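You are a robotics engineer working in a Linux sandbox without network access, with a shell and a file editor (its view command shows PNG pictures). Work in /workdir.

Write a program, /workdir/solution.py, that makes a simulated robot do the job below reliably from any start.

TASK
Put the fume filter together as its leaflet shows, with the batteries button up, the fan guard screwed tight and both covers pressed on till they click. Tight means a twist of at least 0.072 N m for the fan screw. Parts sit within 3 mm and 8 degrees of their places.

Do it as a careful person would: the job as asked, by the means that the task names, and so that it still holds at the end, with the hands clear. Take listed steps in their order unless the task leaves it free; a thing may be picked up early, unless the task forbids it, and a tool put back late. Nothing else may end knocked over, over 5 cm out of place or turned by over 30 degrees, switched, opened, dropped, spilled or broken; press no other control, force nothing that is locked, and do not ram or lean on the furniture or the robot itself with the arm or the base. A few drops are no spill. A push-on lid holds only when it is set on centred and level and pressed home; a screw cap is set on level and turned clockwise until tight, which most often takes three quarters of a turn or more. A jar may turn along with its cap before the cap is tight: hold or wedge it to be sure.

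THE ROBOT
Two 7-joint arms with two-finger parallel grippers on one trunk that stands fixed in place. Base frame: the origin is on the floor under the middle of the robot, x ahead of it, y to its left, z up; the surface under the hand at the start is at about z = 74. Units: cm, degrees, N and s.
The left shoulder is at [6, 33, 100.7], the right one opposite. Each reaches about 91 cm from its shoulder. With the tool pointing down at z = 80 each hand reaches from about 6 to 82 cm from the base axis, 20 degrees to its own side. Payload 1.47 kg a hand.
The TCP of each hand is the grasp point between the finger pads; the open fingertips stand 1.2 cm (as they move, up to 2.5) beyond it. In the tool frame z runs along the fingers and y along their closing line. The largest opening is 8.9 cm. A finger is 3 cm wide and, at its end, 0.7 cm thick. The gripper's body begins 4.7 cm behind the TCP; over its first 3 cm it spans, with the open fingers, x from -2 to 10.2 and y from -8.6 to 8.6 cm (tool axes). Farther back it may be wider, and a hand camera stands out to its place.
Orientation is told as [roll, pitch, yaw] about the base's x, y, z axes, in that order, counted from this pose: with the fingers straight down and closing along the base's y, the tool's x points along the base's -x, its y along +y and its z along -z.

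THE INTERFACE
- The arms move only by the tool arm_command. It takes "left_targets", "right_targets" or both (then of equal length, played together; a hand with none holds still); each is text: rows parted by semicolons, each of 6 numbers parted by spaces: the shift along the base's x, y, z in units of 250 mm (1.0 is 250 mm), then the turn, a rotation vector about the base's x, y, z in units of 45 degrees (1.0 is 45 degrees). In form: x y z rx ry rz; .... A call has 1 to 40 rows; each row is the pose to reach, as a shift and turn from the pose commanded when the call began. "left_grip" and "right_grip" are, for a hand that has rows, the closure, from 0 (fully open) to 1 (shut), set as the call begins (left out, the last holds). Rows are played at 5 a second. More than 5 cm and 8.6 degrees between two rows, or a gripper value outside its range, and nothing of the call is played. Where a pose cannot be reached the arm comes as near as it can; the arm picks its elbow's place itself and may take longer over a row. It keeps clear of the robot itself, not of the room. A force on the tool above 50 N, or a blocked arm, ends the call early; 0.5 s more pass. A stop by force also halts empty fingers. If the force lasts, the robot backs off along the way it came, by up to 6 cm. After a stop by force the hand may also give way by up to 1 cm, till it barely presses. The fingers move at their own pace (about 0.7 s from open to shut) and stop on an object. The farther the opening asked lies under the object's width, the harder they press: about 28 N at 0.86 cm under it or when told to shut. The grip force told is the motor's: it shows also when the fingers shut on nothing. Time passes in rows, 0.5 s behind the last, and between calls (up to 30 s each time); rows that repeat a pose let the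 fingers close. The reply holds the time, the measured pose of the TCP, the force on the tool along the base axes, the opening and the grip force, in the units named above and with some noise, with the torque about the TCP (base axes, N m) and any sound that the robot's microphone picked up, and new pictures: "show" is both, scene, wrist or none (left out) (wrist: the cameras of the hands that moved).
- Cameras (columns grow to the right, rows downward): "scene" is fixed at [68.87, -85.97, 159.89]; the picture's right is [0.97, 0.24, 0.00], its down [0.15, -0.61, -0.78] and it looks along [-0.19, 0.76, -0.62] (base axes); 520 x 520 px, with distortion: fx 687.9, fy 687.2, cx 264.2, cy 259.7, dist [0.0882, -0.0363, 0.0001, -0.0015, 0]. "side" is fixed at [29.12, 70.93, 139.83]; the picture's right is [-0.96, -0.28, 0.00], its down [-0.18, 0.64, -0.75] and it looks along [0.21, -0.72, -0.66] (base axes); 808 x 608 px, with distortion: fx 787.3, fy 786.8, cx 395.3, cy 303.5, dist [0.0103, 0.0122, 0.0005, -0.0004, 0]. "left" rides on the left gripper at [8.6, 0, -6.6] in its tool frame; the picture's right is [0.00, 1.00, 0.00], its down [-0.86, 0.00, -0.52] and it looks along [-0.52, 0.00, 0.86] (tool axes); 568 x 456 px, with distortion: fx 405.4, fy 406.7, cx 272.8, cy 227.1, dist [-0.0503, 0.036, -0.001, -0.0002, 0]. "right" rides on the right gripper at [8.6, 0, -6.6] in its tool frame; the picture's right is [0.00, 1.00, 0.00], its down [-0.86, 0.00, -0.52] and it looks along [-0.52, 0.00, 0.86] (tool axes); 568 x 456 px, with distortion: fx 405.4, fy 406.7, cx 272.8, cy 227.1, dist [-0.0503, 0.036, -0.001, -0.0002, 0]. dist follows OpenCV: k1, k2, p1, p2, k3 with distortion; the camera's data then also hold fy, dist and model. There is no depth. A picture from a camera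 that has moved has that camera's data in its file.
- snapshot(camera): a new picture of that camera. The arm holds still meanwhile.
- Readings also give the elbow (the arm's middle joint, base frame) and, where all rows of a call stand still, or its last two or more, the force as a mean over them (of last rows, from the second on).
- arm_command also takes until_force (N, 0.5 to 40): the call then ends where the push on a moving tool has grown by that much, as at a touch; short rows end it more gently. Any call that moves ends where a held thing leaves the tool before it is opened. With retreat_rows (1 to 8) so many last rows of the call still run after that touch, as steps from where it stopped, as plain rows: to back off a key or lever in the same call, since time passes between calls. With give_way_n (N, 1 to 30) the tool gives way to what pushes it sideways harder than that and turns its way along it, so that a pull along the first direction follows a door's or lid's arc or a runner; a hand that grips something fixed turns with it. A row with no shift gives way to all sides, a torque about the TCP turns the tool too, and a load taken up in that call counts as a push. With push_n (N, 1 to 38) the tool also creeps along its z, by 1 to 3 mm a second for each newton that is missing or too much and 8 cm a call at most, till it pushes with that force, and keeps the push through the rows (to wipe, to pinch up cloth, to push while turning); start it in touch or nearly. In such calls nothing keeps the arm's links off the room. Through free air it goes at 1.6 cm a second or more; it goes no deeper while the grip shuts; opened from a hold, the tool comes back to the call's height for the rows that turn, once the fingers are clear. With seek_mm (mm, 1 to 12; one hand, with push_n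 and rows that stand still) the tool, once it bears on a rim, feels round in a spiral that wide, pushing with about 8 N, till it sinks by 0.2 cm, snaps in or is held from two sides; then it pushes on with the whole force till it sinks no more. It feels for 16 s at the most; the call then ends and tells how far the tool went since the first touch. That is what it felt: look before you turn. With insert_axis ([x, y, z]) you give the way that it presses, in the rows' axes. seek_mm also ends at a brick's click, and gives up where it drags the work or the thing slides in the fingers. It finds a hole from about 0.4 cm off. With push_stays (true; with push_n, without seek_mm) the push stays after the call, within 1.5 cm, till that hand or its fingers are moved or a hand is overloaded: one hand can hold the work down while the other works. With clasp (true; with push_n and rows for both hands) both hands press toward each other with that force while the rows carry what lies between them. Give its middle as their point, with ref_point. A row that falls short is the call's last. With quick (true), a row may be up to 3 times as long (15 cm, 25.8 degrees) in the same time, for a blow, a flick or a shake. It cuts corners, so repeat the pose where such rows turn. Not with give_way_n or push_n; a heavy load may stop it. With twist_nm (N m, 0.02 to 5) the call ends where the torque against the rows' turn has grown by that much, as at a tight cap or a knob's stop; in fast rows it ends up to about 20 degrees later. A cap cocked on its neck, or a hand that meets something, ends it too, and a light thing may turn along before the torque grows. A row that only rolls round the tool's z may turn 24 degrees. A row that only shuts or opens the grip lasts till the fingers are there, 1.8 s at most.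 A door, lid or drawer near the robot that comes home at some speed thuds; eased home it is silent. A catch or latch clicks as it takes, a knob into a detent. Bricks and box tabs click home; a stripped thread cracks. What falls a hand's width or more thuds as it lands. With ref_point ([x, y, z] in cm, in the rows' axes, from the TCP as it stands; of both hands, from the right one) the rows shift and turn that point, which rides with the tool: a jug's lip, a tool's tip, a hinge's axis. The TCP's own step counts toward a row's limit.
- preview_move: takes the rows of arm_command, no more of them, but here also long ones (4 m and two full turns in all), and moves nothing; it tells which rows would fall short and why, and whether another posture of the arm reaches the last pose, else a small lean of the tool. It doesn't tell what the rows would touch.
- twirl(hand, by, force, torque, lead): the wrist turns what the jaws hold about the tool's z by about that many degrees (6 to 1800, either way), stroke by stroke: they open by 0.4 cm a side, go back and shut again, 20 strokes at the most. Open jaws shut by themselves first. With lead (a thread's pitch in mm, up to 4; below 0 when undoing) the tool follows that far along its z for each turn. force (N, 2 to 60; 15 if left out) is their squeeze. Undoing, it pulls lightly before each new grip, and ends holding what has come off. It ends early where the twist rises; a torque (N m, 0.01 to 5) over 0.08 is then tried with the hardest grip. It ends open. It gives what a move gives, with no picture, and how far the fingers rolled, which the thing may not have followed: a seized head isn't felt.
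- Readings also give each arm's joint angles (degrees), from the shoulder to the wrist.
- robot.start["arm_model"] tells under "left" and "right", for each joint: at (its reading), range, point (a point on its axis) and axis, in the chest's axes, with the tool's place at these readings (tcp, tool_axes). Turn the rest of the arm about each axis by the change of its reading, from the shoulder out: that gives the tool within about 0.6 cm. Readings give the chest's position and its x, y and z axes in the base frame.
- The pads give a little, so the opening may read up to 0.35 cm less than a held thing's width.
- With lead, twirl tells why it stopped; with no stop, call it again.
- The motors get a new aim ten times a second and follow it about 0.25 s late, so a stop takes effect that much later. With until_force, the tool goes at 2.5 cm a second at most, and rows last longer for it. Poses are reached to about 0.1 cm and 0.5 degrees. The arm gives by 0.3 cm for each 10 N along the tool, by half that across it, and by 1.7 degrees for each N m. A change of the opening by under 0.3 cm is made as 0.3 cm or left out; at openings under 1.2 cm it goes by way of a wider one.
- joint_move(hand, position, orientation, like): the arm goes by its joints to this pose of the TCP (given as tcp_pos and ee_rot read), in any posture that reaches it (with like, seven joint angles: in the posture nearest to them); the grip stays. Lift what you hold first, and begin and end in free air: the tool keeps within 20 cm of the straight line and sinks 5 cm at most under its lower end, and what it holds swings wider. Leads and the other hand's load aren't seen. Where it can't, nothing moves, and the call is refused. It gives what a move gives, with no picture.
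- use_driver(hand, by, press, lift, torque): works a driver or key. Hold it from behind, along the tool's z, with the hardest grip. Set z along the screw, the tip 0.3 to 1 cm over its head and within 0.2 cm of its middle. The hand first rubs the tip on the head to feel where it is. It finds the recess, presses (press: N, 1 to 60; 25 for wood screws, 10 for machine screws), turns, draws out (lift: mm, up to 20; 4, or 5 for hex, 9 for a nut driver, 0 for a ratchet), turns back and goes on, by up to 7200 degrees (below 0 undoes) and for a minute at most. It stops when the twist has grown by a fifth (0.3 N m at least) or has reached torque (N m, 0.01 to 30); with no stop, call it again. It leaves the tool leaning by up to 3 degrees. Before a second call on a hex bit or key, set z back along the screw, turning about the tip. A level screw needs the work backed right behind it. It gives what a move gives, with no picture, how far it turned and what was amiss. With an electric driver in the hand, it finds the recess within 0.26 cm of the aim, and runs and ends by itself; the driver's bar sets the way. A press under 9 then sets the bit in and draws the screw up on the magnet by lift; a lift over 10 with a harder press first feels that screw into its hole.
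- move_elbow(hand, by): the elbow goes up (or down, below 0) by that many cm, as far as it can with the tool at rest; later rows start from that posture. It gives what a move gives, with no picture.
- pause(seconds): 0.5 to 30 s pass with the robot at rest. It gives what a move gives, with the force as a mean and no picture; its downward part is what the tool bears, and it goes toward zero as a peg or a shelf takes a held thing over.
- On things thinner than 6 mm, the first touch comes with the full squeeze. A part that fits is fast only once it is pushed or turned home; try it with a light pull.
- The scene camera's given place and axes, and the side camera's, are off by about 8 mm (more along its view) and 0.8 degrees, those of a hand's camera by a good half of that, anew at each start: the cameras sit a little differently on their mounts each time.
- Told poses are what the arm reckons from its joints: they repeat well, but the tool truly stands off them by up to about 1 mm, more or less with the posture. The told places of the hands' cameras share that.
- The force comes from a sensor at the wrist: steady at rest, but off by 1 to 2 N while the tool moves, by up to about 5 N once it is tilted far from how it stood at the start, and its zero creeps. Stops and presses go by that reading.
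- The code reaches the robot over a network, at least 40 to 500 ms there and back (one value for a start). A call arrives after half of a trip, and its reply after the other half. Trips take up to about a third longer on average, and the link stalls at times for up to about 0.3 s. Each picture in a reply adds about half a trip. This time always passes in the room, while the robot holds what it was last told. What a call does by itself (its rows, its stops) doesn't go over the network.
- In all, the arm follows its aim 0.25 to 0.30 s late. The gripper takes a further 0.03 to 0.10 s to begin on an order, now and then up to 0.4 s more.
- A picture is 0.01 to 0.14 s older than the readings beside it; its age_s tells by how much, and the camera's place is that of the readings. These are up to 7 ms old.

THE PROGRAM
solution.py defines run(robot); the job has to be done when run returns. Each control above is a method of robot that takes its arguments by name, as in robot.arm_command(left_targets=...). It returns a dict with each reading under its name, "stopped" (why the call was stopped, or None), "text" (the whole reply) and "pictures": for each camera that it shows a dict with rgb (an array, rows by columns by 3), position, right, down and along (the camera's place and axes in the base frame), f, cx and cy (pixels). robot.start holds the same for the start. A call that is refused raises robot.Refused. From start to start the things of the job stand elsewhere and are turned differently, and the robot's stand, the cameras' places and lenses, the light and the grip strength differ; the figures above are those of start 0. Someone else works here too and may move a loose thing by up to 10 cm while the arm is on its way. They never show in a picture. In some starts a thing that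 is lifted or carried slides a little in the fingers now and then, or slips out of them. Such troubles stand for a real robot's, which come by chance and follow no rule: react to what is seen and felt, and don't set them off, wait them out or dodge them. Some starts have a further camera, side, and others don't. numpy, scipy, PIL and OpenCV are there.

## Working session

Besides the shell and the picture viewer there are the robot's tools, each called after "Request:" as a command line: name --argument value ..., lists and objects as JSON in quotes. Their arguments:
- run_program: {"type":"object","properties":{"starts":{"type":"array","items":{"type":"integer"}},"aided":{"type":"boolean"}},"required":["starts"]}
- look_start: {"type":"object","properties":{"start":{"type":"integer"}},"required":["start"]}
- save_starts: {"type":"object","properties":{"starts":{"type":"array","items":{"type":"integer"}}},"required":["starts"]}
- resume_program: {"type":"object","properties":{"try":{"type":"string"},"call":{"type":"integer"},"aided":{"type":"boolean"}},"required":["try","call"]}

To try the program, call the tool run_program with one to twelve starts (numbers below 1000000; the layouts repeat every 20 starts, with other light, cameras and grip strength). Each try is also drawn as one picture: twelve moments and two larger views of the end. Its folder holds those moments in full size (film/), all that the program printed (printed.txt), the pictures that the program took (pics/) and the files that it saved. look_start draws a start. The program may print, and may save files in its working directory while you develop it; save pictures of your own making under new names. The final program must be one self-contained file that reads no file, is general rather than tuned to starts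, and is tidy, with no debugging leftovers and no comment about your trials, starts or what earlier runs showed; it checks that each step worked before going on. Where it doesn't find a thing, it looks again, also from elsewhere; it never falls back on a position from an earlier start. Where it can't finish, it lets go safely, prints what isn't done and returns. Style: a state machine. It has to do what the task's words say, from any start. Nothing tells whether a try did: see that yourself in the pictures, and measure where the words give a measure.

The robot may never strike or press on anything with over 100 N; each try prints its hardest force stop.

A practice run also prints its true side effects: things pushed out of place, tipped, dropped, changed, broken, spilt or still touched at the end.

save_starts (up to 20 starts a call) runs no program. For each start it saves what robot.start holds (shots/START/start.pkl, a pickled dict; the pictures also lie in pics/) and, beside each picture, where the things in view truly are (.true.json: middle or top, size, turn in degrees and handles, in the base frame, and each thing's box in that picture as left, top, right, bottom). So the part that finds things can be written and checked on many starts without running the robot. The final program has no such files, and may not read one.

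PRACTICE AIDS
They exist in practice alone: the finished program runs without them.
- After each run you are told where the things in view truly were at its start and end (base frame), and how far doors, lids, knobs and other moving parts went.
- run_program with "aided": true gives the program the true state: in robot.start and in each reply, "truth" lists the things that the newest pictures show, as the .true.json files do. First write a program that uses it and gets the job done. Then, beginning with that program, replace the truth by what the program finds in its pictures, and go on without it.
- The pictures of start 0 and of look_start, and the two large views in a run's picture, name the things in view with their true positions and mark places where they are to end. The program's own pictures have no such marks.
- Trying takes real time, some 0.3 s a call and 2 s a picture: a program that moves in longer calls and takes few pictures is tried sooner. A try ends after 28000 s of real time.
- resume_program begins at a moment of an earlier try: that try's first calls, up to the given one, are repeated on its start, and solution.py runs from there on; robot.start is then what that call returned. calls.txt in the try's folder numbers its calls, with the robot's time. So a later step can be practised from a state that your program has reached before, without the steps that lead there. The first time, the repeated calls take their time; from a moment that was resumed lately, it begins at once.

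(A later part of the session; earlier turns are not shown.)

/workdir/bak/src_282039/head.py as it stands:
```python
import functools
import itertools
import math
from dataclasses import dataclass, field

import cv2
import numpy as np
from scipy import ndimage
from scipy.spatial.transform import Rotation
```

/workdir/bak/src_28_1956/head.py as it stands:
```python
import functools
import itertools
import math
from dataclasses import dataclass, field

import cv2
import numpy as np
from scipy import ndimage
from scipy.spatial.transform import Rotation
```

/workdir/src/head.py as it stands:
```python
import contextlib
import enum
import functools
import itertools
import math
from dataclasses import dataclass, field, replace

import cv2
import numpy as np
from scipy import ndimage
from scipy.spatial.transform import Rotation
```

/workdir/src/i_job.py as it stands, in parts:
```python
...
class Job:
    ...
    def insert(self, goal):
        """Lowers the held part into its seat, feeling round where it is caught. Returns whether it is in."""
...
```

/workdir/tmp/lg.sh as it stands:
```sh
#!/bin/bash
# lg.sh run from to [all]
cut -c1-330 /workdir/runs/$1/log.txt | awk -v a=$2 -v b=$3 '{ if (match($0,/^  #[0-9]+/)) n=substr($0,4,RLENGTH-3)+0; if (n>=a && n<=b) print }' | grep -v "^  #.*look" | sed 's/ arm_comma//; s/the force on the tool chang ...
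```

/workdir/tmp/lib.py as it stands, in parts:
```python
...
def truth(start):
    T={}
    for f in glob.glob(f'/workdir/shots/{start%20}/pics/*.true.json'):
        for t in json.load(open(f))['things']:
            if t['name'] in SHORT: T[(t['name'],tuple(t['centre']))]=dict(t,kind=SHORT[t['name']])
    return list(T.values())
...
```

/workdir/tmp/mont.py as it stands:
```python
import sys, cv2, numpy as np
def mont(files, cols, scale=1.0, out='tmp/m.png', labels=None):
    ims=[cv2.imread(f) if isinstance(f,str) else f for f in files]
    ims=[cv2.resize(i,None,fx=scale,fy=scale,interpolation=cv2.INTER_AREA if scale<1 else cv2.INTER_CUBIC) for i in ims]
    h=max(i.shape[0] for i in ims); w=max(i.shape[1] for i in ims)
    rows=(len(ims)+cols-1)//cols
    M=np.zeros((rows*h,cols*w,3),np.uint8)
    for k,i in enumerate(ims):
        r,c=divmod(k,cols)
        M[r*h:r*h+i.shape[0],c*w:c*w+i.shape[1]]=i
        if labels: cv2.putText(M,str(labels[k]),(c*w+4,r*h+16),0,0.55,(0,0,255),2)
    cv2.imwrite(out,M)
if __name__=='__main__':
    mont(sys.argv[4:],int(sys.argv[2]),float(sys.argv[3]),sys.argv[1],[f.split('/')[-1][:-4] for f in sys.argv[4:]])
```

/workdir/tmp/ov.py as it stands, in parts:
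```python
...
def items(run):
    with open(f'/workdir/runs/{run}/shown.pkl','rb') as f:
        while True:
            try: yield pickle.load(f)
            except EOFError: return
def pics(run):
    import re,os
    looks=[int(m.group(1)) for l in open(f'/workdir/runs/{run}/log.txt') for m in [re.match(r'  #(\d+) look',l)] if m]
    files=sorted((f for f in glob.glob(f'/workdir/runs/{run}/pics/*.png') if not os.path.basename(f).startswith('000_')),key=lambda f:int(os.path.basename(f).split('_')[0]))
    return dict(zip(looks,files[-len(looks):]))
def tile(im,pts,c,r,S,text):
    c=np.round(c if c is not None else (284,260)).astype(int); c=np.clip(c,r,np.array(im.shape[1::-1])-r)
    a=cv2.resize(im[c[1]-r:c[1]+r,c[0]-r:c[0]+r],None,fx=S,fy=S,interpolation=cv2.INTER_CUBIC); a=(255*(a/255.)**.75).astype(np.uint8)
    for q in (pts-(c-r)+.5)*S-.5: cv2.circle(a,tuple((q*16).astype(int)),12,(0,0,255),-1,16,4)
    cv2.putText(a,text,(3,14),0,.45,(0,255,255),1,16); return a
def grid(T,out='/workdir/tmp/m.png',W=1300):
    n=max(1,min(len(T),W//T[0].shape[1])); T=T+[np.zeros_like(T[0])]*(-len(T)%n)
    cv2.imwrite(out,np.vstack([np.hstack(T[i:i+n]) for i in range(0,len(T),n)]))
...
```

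View /workdir/tmp/m.png

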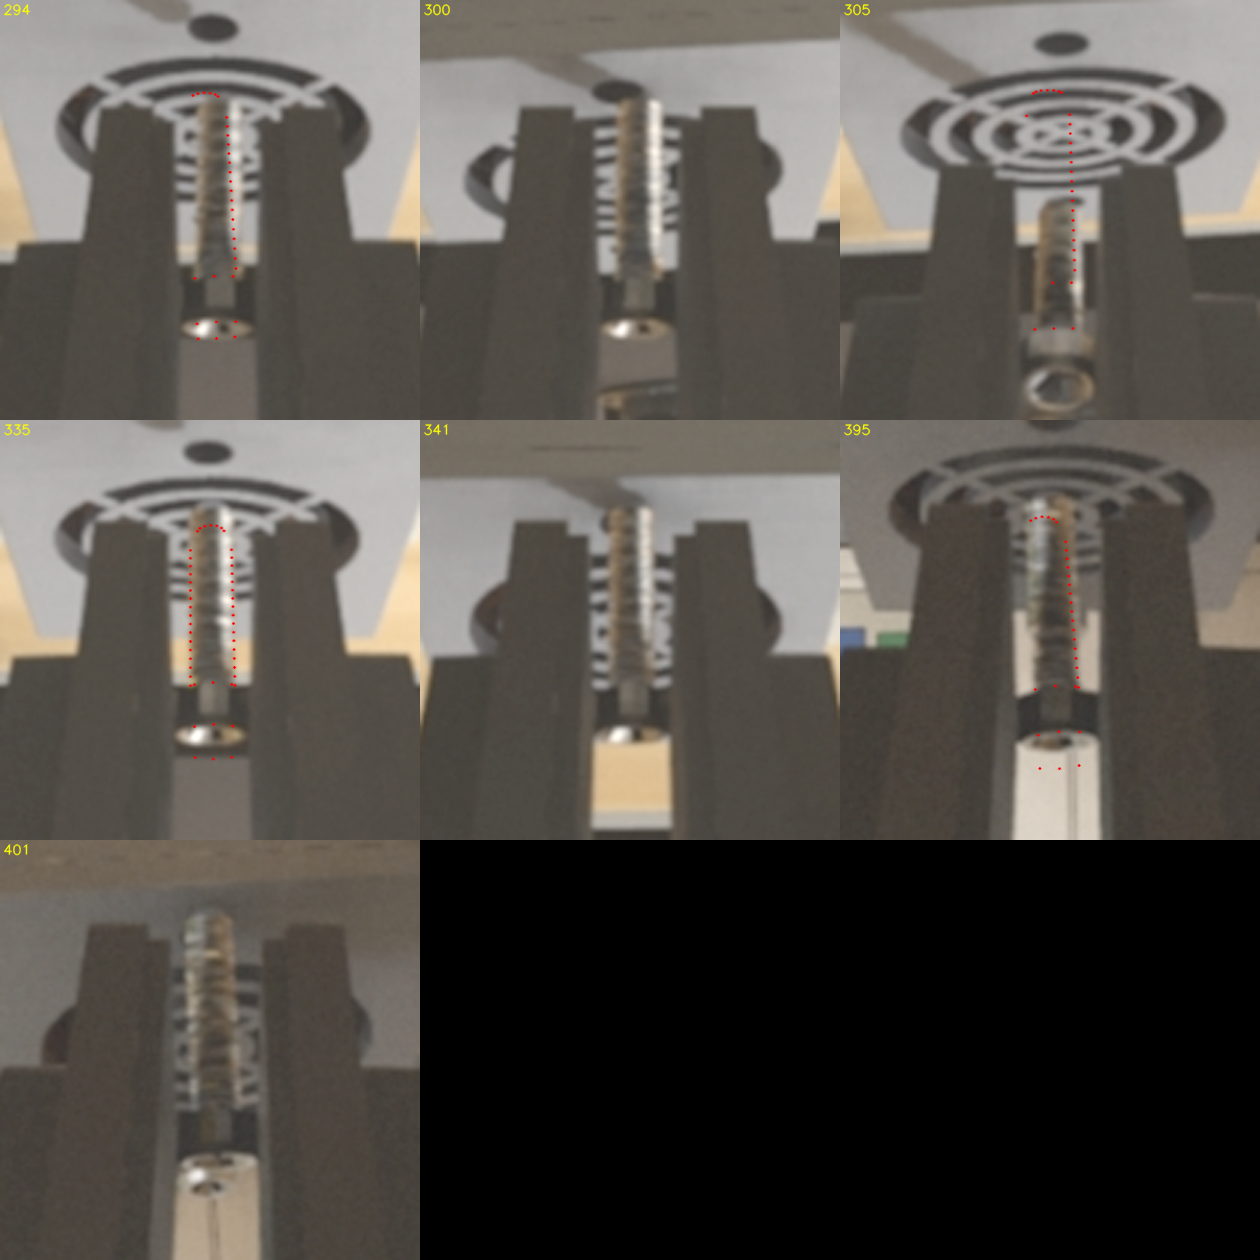

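```bash
cd /workdir && for s in 0 4 9 13; do echo "--- $s"; grep -nE "^(found|inspect)" runs/022_start$s/log.txt | grep -v screwdriver | sed 's/np.float64//g; s/array//g; s/  */ /g' | cut -c1-110 | head -42; done; python3 - <<'E'
import sys; sys.path.insert(0,'/workdir/tmp')
from lib import *
for s in (0,4,9,13):
    T=truth(s); H=[t for t in T if t['kind']=='H'][0]['centre']
    print(s,[(round(-(t['centre'][1]-H[1]),1),round(t['centre'][0]-H[0],1)) for t in T if t['kind']=='screw'])
E
```

```text
--- 0
90:found fan [ -0.8 -11.82 -2.87 0.4 -0.09 149.39] 0.84
91:found blue cover [ -14.7 -0.13 -2.5 -0.58 0.04 -157.4 ] 0.92
92:found green cover [-24.07 7.8 -2.51 0.67 -0.14 138.7 ] 0.95
93:found fan guard [ 26.31 -1.98 -3.15 0.04 -0.46 -123.51] 0.87
94:found battery [-27.41 -12.48 -1.05 -0.01 -0.02 84.87] 0.7
95:found battery [ 8.67 -12.32 -1.02 -0.03 -0.01 88.82] 0.59
96:found carbon cartridge [ -21.09 0.3 -1.02 -0.04 0.12 -178.06] 0.82
97:found carbon cartridge [-16.58 7.9 -1. -0.03 0.01 126.33] 0.71
98:found yellow filter [-26.49 -6.01 -1.01 -0.01 0.01 179.99] 0.68
99:found screw [ 8.71 7.14 -3.25 16.73 82.76 -18.59] 0.8
108:inspect screw (([ 9.08, 6.98, -3.25, 16.73, 82.76, -18.59]), (0.77))
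109:found screw [-27.88 -20.53 -2.47 -20.77 15.01 106.63] 0.62
119:inspect screw (([ -27.38, -20.57, -3.27, 117.48, 6.03, -130.39]), (0.76))
207:inspect battery (([ 5.91, -18.05, -1.03, -0.02, 0. , 85.61]), (0.56))
467:inspect screw (([ -27.42, -20.48, -3.27, 118.96, 3.12, -132.04]), (0.76))
489:inspect screw (([ -27.41, -20.5 , -3.27, 118.06, 4.9 , -131.04]), (0.75))
511:inspect screw (([ -27.35, -20.47, -3.27, 117.54, 5.9 , -130.47]), (0.78))
533:inspect screw (([ -27.38, -20.49, -3.27, 118.96, 3.12, -132.04]), (0.75))
555:inspect screw (([ -27.42, -20.48, -3.27, 118.06, 4.9 , -131.04]), (0.78))
577:inspect screw (([ -27.41, -20.46, -3.27, 118.06, 4.9 , -131.04]), (0.76))
599:inspect screw (([ -27.4 , -20.47, -3.27, 118.45, 4.14, -131.47]), (0.75))
621:inspect screw (([ -27.42, -20.49, -3.27, 119.47, 2.09, -132.6 ]), (0.75))
643:inspect screw (([ -27.38, -20.47, -3.27, 118.58, 3.88, -131.61]), (0.76))
665:inspect screw (([ -27.39, -20.48, -3.27, 118.06, 4.9 , -131.04]), (0.76))
--- 4
92:found fan [ 5.61 -18.63 -2.99 -1.09 -1.1 -160.91] 0.81
101:inspect fan (([ 5.59, -18.6 , -2.9 , 0.04, -0.05, -160.84]), (0.68))
102:found blue cover [ -18.76 -18.56 -2.46 -0.54 0.87 -153.71] 0.86
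111:inspect blue cover (([ -18.71, -18.58, -2.48, -0.18, 0.59, -153.52]), (0.83))
112:found green cover [ -20.02 2.43 -2.49 -0.42 1.01 -149.61] 0.82
113:found fan guard [ 27.64 6.7 -3.19 0.38 0.18 162.1 ] 0.94
122:inspect fan guard (([ 27.63, 6.66, -3.19, -0. , 0.04, 161.98]), (0.92))
123:found battery [-9.92 -7.56 -1.04 -0.06 -0.05 89.32] 0.63
124:found battery [-11.75 -13.76 -1.03 0.09 -0.46 82.15] 0.77
125:found carbon cartridge [ -27.94 0.65 -1.03 -0.02 -0.12 -130.82] 0.83
126:found carbon cartridge [ -4.8 -13.5 -1.03 -1.02 0.42 179.98] 0.76
127:found yellow filter [-26.51 -5.97 -1. -0.12 0.09 178.97] 0.54
128:found screw [ 5.02 -11.12 -3.24 -118.56 4.05 131.58] 0.78
137:inspect screw (([ 4.96, -11.16, -3.24, -115.95, 9.04, 128.68]), (0.83))
138:found screw [ 22.66 -13.15 -3.22 -120.33 0.44 133.55] 0.68
147:inspect screw (([ 11.28, -5.14, -2.47, 12.66, 45.57, -29.36]), (0.64))
156:inspect screw (([ 30.21, -15.37, -3.22, 70.42, 61.04, -78.22]), (0.76))
165:inspect screw (([ 24.76, -1.03, -2.78, -128.02, 47.7 , 80.53]), (0.44))
166:found screw [ -9.24 0.93 0.74 73.15 59.06 -81.25] 0.73
176:inspect screw (([ -1.77, -2.48, 0.75, 69.22, 61.87, -76.88]), (0.82))
185:inspect screw (([ -1.57, -2.08, 0.76, 65.6 , 64.28, -72.87]), (0.75))
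204:inspect battery (([-10.55, -9.05, -1.04, 0.31, 0.4 , 89.33]), (0.7))
278:inspect battery (([ 0.02, -11.97, -1.04, 0. , -0. , 83.76]), (0.7))
297:inspect battery (([-12.73, -15.09, -1.03, 0.44, 0.01, 85.82]), (0.73))
371:inspect battery (([-11.98, -12.06, -1.03, 0.42, -0.03, 86.57]), (0.73))
459:inspect battery (([-11.99, -12.03, -1.04, 0.01, -0.01, 85.53]), (0.76))
533:inspect battery (([-12.1 , -12.15, -1.03, -0. , 0. , 88.43]), (0.76))
590:inspect battery (([-12.02, -11.95, -1.04, 0.01, 0.02, 95.5 ]), (0.75))
--- 9
92:found fan [ 14.64 -19.31 -2.82 2.03 -2.33 89.89] 0.7
101:inspect fan (([ 14.63, -19.31, -2.87, -0.09, 0.14, 89.89]), (0.72))
102:found blue cover [ -5.26 -20.27 -2.41 -0.12 0.19 -120.65] 0.82
111:inspect blue cover (([ -5.28, -20.28, -2.4 , -0.05, -0.01, -120.34]), (0.76))
112:found green cover [-28.79 -19.15 -2.52 1.79 -0.35 144.92] 0.86
122:inspect green cover (([-28.8 , -19.13, -2.45, 1.21, -0.32, 144.97]), (0.84))
123:found fan guard [ 32.14 2.45 -3.15 -0.56 0.5 102.44] 0.96
133:inspect fan guard (([ 32.21, 2.41, -3.21, -0.05, 0.08, 102.24]), (0.88))
134:found battery [-2.36 -9.6 -1.04 -0.09 0.07 95.1 ] 0.67
135:found battery [-19.54 10.18 -1.06 0.05 -0.38 91.45] 0.71
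145:inspect battery (([-19.52, 10.15, -1.08, -0.04, 0.01, 86.17]), (0.63))
146:found carbon cartridge [-19.66 -7.52 -0.95 -0.16 0.19 127.74] 0.77
147:found carbon cartridge [ -21.16 -17.62 -1.02 0.04 0.41 -117.46] 0.78
148:found yellow filter [-26.55 -5.93 -1. -0.04 -0.04 0.05] 0.67
149:found screw [ 15.32 -5.07 -3.23 -111.92 16.14 124.16] 0.72
158:inspect screw (([ 15.39, -5.07, -3.23, -111.36, 17.05, 123.54]), (0.87))
159:found screw [ 8.12 -17.28 -3.22 19.94 82.21 -22.27] 0.66
168:inspect screw (([ 8.15, -17.23, -3.22, 19.76, 82.24, -22.07]), (0.85))
466:inspect screw (([ 0.76, -12.31, -3.23, 24.55, 81.31, -27.39]), (0.75))
555:inspect screw (([ -0.01, -11.88, -3.23, 0.1 , 83.95, -0.26]), (0.76))
620:found blue cover [ -5.35 -20.27 -2.5 0.16 1.38 -120.31] 0.91
629:inspect blue cover (([ -5.33, -20.3 , -2.51, -0.29, 0.59, -120.56]), (0.82))
630:found green cover [-28.87 -19.14 -2.46 3.06 -0.02 145.1 ] 0.84
639:inspect green cover (([-28.83, -19.15, -2.5 , 1.36, 0.07, 144.85]), (0.83))
794:found blue cover [ -5.24 -20.23 -2.38 0.01 -0.09 -120.42] 0.75
803:inspect blue cover (([ -5.31, -20.29, -2.5 , -0.21, 0.19, -120.46]), (0.81))
804:found green cover [-28.81 -19.2 -2.56 0. 0.42 144.39] 0.76
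813:inspect green cover (([-28.79, -19.17, -2.49, 1.4 , 0.06, 144.94]), (0.8))
876:found blue cover [ -5.3 -20.31 -2.52 -0.37 0.02 -120.53] 0.89
885:inspect blue cover (([ -5.32, -20.28, -2.48, 0.12, 0.25, -120.31]), (0.78))
886:found green cover [-28.8 -19.16 -2.4 0. 0.38 144.76] 0.6
895:inspect green cover (([-28.8 , -19.2 , -2.47, 1.48, -0.04, 144.99]), (0.79))
920:found blue cover [ -5.33 -20.24 -2.56 -0.17 1.38 -120.09] 0.88
929:inspect blue cover (([ -5.28, -20.28, -2.4 , -0.1 , 0.01, 59.64]), (0.67))
930:found green cover [-28.83 -19.16 -2.42 3.09 -0.26 145.15] 0.71
940:inspect green cover (([-28.8 , -19.18, -2.49, 1.37, -0.2 , 144.98]), (0.81))
1042:inspect green cover (([ 0.06, -15.16, -2.51, 1.25, -0.44, 149.88]), (0.78))
--- 13
90:found fan [ 9.94 -15. -2.99 1.97 -0.15 -145.96] 0.65
91:found blue cover [ -5.72 -20.97 -2.47 1.19 0.56 114.19] 0.67
100:inspect blue cover (([ -5.64, -20.91, -2.53, -0.12, -0.02, 114.15]), (0.77))
101:found green cover [-15.61 -12.77 -2.53 1.95 -0.96 158.48] 0.81
102:found fan guard [ 28.8 6.6 -3.18 1.64 0.15 166.48] 0.96
103:found battery [-7.93 -8.35 -1.14 0.76 0.13 83.43] 0.58
104:found battery [13.92 -4.76 -1.04 -0.11 -0.11 89.86] 0.57
105:found carbon cartridge [ -18.89 -21.56 -1.14 0.35 0.43 -109.26] 0.76
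115:inspect carbon cartridge (([ -18.94, -21.55, -1.12, -0.09, -0.03, -108.95]), (0.72))
116:found carbon cartridge [-27.32 -20.26 -0.98 -15.34 14.77 88.83] 0.56
125:inspect carbon cartridge (([-26.24, -20.72, -1.05, -0.18, -0.01, 90.23]), (0.29))
126:found carbon cartridge [ -26.13 14.26 -2.04 0.11 -0.22 -176.77] 0.5
135:inspect carbon cartridge (([ -26.15, 14.29, -1.92, 0.33, -0.15, -176.76]), (0.61))
136:found yellow filter [ -26.5 -6.04 -1.07 -0.12 -0.24 -179.75] 0.61
137:found screw [ -0.39 9.99 -3.26 -29.46 80.14 32.62] 0.87
146:inspect screw (([ -0.39, 9.99, -3.26, -31.64, 79.56, 35.03]), (0.85))
147:found screw [ 19.68 9.28 -3.21 44.22 75.29 -49.03] 0.75
157:inspect screw (([ 19.66, 9.12, -3.21, 44.22, 75.29, -49.03]), (0.85))
350:inspect fan (([ 3.85, -9.33, -2.87, 0.12, 0.5 , -142.45]), (0.64))
359:inspect fan (([ 3.84, -9.34, -2.88, 0.17, -0.11, -142.44]), (0.72))
458:inspect screw (([ 19.65, 9.1 , -3.22, 44.98, 74.99, -49.87]), (0.84))
482:inspect screw (([ 19.68, 9.12, -3.22, 45.16, 74.91, -50.07]), (0.83))
506:inspect screw (([ 19.67, 9.13, -3.22, 44.98, 74.99, -49.87]), (0.88))
529:inspect screw (([ 19.69, 9.12, -3.22, 44.98, 74.99, -49.87]), (0.91))
553:inspect screw (([ 19.65, 9.1 , -3.22, 42.83, 75.84, -47.49]), (0.86))
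577:inspect screw (([ 19.7 , 9.14, -3.22, 44.62, 75.13, -49.48]), (0.9))
600:inspect screw (([ 19.7 , 9.11, -3.22, 45.34, 74.84, -50.27]), (0.94))
624:inspect screw (([ 19.68, 9.14, -3.22, 44.26, 75.28, -49.08]), (0.89))
648:inspect screw (([ 19.69, 9.12, -3.22, 44.98, 74.99, -49.87]), (0.9))
672:inspect screw (([ 19.69, 9.12, -3.22, 43.73, 75.49, -48.48]), (0.89))
0 [(21.8, -16.7), (9.0, 7.0)]
4 [(4.9, -11.1), (22.6, -13.1)]
9 [(15.4, -5.0), (8.1, -17.2)]
13 [(19.7, 9.2), (-0.4, 10.0)]
```

```bash
cd /workdir && python3 - <<'E'
import sys; sys.path.insert(0,'tmp')
from ov import *
T=[]
for run,rng in (('022_start0',(60,90)),('022_start4',(80,150)),('022_start13',(80,130)),('022_start9',(100,141))):
    P=pics(run); k=0
    for n,label,pts,c,w,pose in items(run):
        if label=='inspect' and rng[0]<=n<=rng[1] and len(pts)<120 and np.ptp(pts,axis=0).max()<75:
            k+=1
            if k%2: T.append(tile(cv2.imread(P[n]),pts[:0],c,45,2.4,f'{run[9:]} {n}'))
print(len(T)); grid(T[:36])
E
```

```text
Traceback (most recent call last):
  File "<stdin>", line 7, in <module>
ValueError: zero-size array to reduction operation maximum which has no identity
```

View /workdir/tmp/m.png

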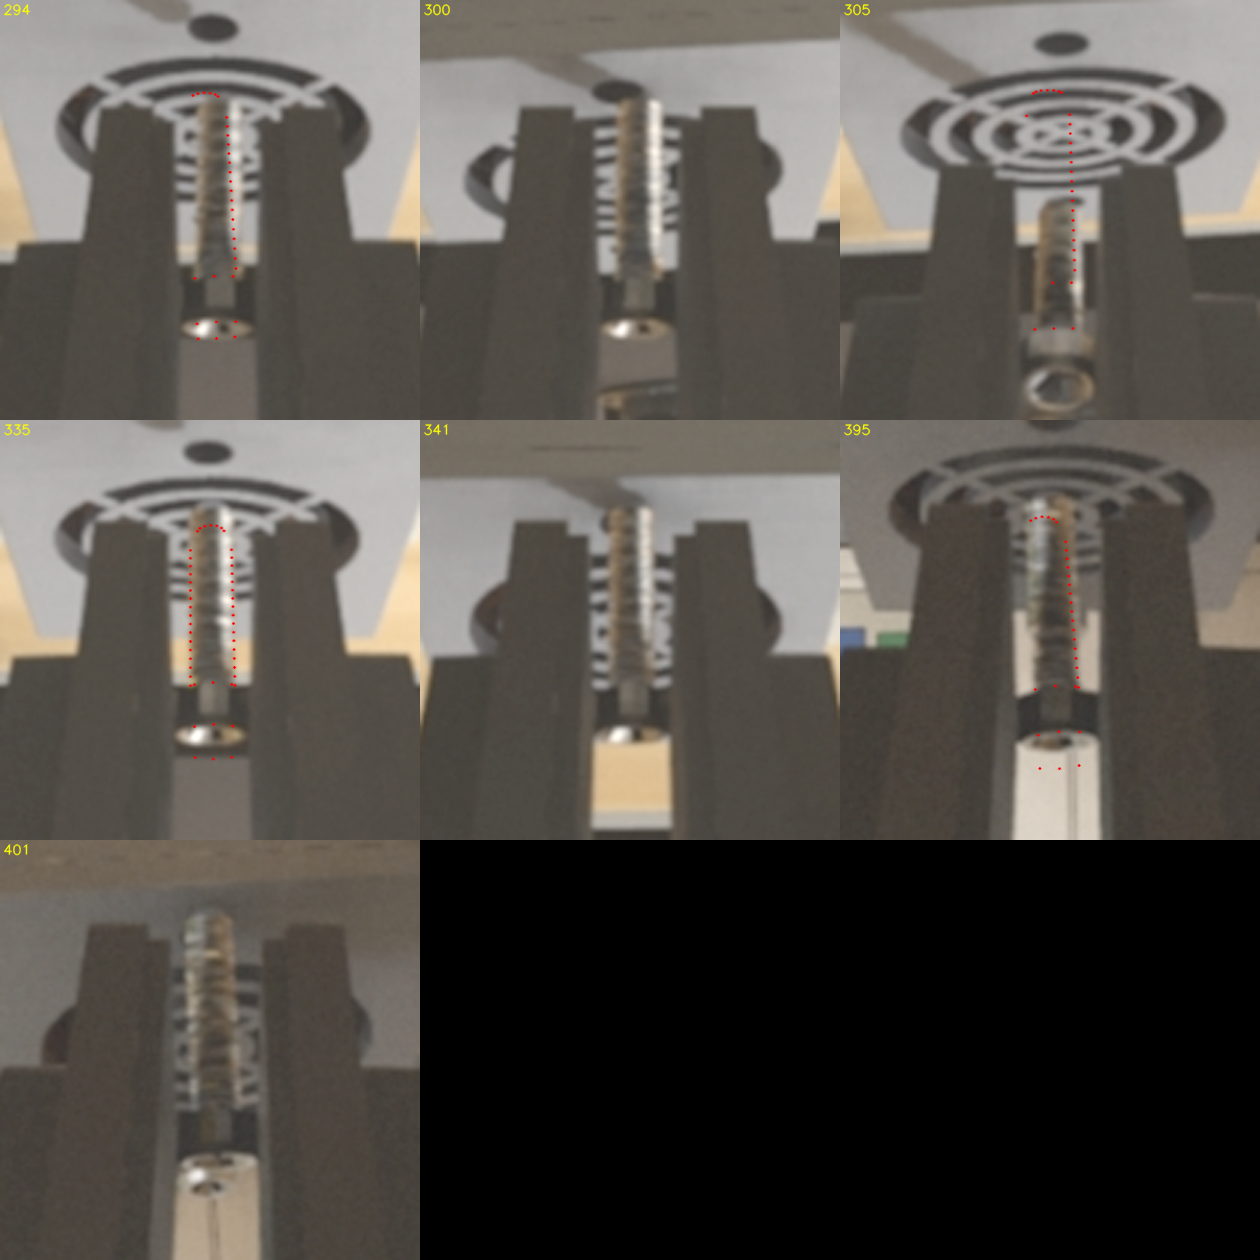

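```bash
cd /workdir && cat > tmp/insp.py <<'E'
import sys,re; sys.path.insert(0,'/workdir/tmp')
from ov import *
def inspections(run,kind):
    """(call of last look, pose text) of each inspection of a kind"""
    out=[];n=0
    for l in open(f'/workdir/runs/{run}/log.txt'):
        m=re.match(r'  #(\d+) look',l)
        if m: n=int(m.group(1))
        if l.startswith('inspect '+kind+' '): out.append(n)
    return out
if __name__=='__main__':
    T=[]
    for run,k in (('022_start0',2),('022_start4',7),('022_start13',2),('022_start9',2)):
        P=pics(run); I=list(items(run))
        for last in inspections(run,'screw')[:k]:
            got=[i for i in I if i[1]=='inspect' and last-7<=i[0]<=last]
            for n,label,pts,c,w,pose in got[:4:2]: T.append(tile(cv2.imread(P[n]),pts[:0],c,45,2.4,f'{run[9:]} {n}'))
    print(len(T)); grid(T[:36])
E
python3 tmp/insp.py
```

```text
24
```

View /workdir/tmp/m.png

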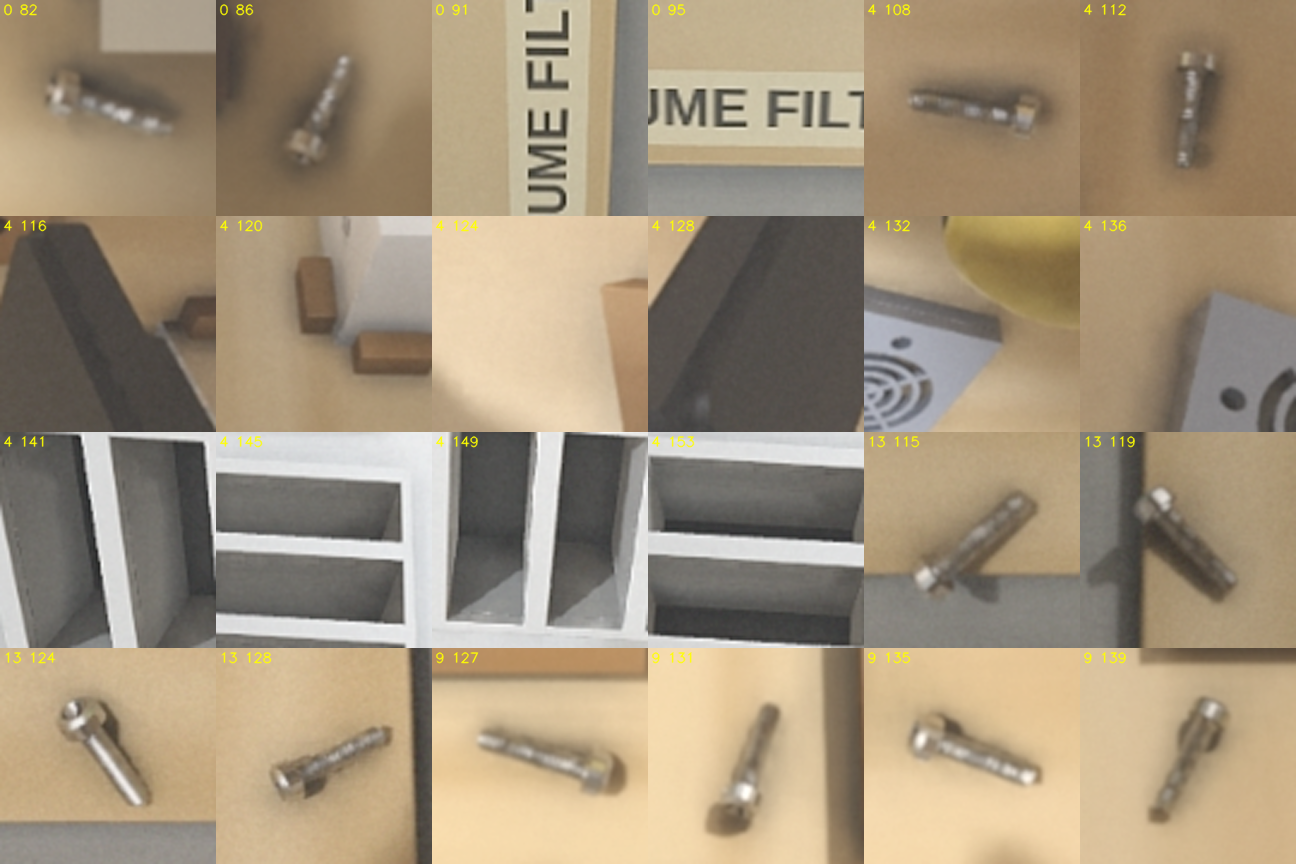

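```bash
cd /workdir && tmp/lg.sh 022_start9 452 486 | cut -c1-520; tmp/lg.sh 022_start9 708 722 | cut -c1-260;  tmp/lg.sh 022_start9 756 771 | cut -c1-260; grep -n "use_drive" -A1 runs/022_start9/log.txt | cut -c1-900 | grep -v "^--" | head -4
```

```text
== DRIVE @452 screwdriver setbacks=0 cpu=198
hold screwdriver [-0.01 -0. -0. 0.05 0.09 -0.01] 0.58 0.58 103
guard [0.06 0.08 -0.04 0.05 -0.16 0.48] 0.94 339
 #459 t=1106.6 r use_drive n=1 {'by': 3600, 'press': 10, 'lift': 4, 'torque': 0.11} p=[54.12, 2.04, 89.07] r=[0.3, 0.4, 70.0] f=[0.4, 0.1, -0.6] w=3.35 {'turned': 682.0}
 tip [5.52 2.45 2.62]
 #461 t=1158.8 r use_drive n=1 {'by': 3600, 'press': 10, 'lift': 4, 'torque': 0.11} p=[54.13, 1.95, 88.46] r=[0.7, 0.3, -149.6] f=[0.3, 0.1, 0.9] w=3.35 has grown {'turned': 781.0}
opped: the twist has grown tip [5.6 2.62 2.01]
hold screwdriver [-0.02 0.01 0. -0.01 -0.04 -0.01] 0.5 0.54 103
guard [-0.03 0.08 -0.03 -0.04 -0.21 -0.01] 0.93 337
 #471 t=1222.4 r use_drive n=1 {'by': 3600, 'press': 10, 'lift': 4, 'torque': 0.11} p=[48.74, 1.86, 89.09] r=[0.2, 0.3, 78.5] f=[0.4, -0.1, -0.7] w=3.35 {'turned': 676.0}
 tip [5.66 -2.85 2.64]
 #473 t=1264.7 r use_drive n=1 {'by': 3600, 'press': 10, 'lift': 4, 'torque': 0.11} p=[48.7, 1.9, 88.45] r=[-0.2, 0.5, 101.2] f=[0.0, -0.1, 0.8] w=3.35 has grown {'turned': 823.0}
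opped: the twist has grown tip [5.65 -2.82 2. ]
== FIT @476 screwdriver setbacks=0 cpu=199
hold screwdriver [-0.04 -0.01 0.01 0.06 -0.25 -0.01] 0.5 0.51 103
aimed [0.14 -0. 3.3 -0.02 0.14 -0.46]
 #482 t=1279.8 r n=8 {'uf': 3} p=[42.12, -18.82, 82.92] r=[-0.1, -0.9, -80.4] f=[-0.1, -0.3, 0.6] w=3.35 row 8 TOUCH 
 #483 t=1281.1 r n=1 {'uf': 3} p=[42.02, -18.83, 82.92] r=[0.1, -1.0, -80.2] f=[0.1, -0.4, 0.8] w=3.35 row 1 TOUCH 
lowered -0.08
 #484 t=1282.3 r n=1 {'grip': 0.533} p=[42.03, -18.83, 82.92] r=[0.0, -1.0, -80.2] f=[0.3, -0.1, 0.2] w=4.16 
== CHECK @485 screwdriver setbacks=0 cpu=199
seated? [-0.26 0.12 0.03 -2. -2.27 1.08] 0.33
TROUBLE the part is not in its seat
== RECOVER @486 screwdriver setbacks=1 cpu=199
== LOCATE @486 screwdriver setbacks=1 cpu=199
== FIT @708 blue cover setbacks=0 cpu=545
hold blue cover [0.02 -0.01 0.01 -0.04 -0. 0.02] 0.6 0.66 86
housing [0. -0.03 0. -0. 0. 0.05]
aimed [-0.06 0. 2.33 0.1 -0.15 0.08]
 #714 t=2010.2 r n=6 {'uf': 3} p=[51.46, 9.7, 81.68] r=[0.2, 0.1, -89.9] f=[0.6, -0.1, 0.8] w=5.75 row 6 TOUCH 
 #715 t=2011.5 r n=2 {'uf': 3} p=[51.49, 9.66, 81.67] r=[-0.1, 0.2, -89.9] f=[0.9, 0.3, 0.8] w=5.75 row 2 TOUCH 
lowered 0.36
 #717 t=2016.4 r n=1 {'push_n': 10, 'seek_mm': 2.5} p=[51.51, 9.55, 81.27] r=[-0.1, 0.3, -90.0] f=[0.9, 0.6, 1.2] w=5.75 row 1 it sank and bears again, or is held from two sides {'the right tool went since the first touch': [-0.03, -0.17, -0.38], 'heard': 'sna
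sought [-0.02 -0.06 -0.04 0.3 0.15 -0.12] ped in row 1 it sank and bears again, or is held from two sides; the commanded pose is now the measured one
 #718 t=2017.7 r n=1 {'uf': 3} p=[51.51, 9.55, 81.27] r=[-0.1, 0.3, -90.0] f=[0.6, 0.5, 0.8] w=5.75 row 1 TOUCH 
 #719 t=2019.1 r n=1 {'uf': 3} p=[51.51, 9.55, 81.27] r=[-0.1, 0.3, -90.0] f=[0.7, 0.2, 0.8] w=5.75 row 1 TOUCH 
lowered -0.04
 #720 t=2020.3 r n=1 {'grip': 0.263} p=[51.5, 9.55, 81.26] r=[-0.1, 0.3, -90.0] f=[0.7, 0.2, 0.5] w=6.56 
== CHECK @721 blue cover setbacks=0 cpu=545
seated? [0.02 0.01 -0.04 0.05 0.14 0.12] 0.7
== PLAN @722 green cover setbacks=0 cpu=545
plan green cover left SET_DOWN tilt 20 w 5.4 7.2 cost 2.37 [-28.8 -19.18 -2.49 0.15 1.05 -35.02] [0. -15. -2.41 -0. 0. 150. ]
== TAKE @722 green cover setbacks=0 cpu=546
== FIT @756 green cover setbacks=0.5 cpu=548
hold green cover [-0.13 -0. 0.03 -0.03 -0.97 0.01] 0.6 0.72 62
housing [0.01 0.04 -0. 0. -0. -0.06]
aimed [0.04 -0.01 2.26 0.12 -0.15 -0.35]
 #762 t=2102.7 r n=6 {'uf': 3} p=[51.58, 15.05, 81.76] r=[0.1, 1.0, -90.4] f=[0.6, -0.1, 0.2] w=5.43 row 6 TOUCH 
 #763 t=2104.0 r n=2 {'uf': 3} p=[51.58, 15.07, 81.77] r=[0.2, 1.2, -90.1] f=[0.6, -0.1, 0.4] w=5.43 row 2 TOUCH 
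lowered 0.3
 #765 t=2109.6 r n=1 {'push_n': 10, 'seek_mm': 2.5} p=[51.49, 15.05, 81.36] r=[-0.1, 1.0, -90.2] f=[0.4, 0.0, 0.7] w=5.43 row 1 it sank and bears again, or is held from two sides {'the right tool went since the first touch': [-0.12, -0.05, -0.4], 'heard': 'sna
sought [-0.07 0. -0.11 0.02 0.15 -0.24] ped in row 1 it sank and bears again, or is held from two sides; the commanded pose is now the measured one
 #766 t=2111.0 r n=1 {'uf': 3} p=[51.49, 15.05, 81.36] r=[-0.1, 1.0, -90.2] f=[0.2, -0.3, 0.5] w=5.43 row 1 TOUCH 
 #767 t=2112.4 r n=1 {'uf': 3} p=[51.49, 15.05, 81.36] r=[-0.1, 1.0, -90.2] f=[0.1, -0.2, 0.3] w=5.43 row 1 TOUCH 
lowered -0.11
 #768 t=2113.6 r n=1 {'grip': 0.299} p=[51.5, 15.05, 81.37] r=[-0.1, 1.0, -90.2] f=[0.6, 0.0, 0.0] w=6.21 
== CHECK @769 green cover setbacks=0.5 cpu=548
seated? [-0.13 0. -0.06 -0.23 0.41 -0.24] 0.69
== PLAN @770 setbacks=0 cpu=548
== FINISH @770 setbacks=0 cpu=548
END cpu=548
664:  #459 t=1106.6 r use_drive n=1 {'by': 3600, 'press': 10, 'lift': 4, 'torque': 0.11} p=[54.12, 2.04, 89.07] r=[0.3, 0.4, 70.0] f=[0.4, 0.1, -0.6] w=3.35 j=[42, 29, -8, 91, 4, 61, 143]  {'turned': 682.0}
665- tip [5.52 2.45 2.62]
667:  #461 t=1158.8 r use_drive n=1 {'by': 3600, 'press': 10, 'lift': 4, 'torque': 0.11} p=[54.13, 1.95, 88.46] r=[0.7, 0.3, -149.6] f=[0.3, 0.1, 0.9] w=3.35 j=[27, 28, 11, 93, -7, 59, 10] has grown {'turned': 781.0}
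668-opped: the twist has grown tip [5.6  2.62 2.01]
```

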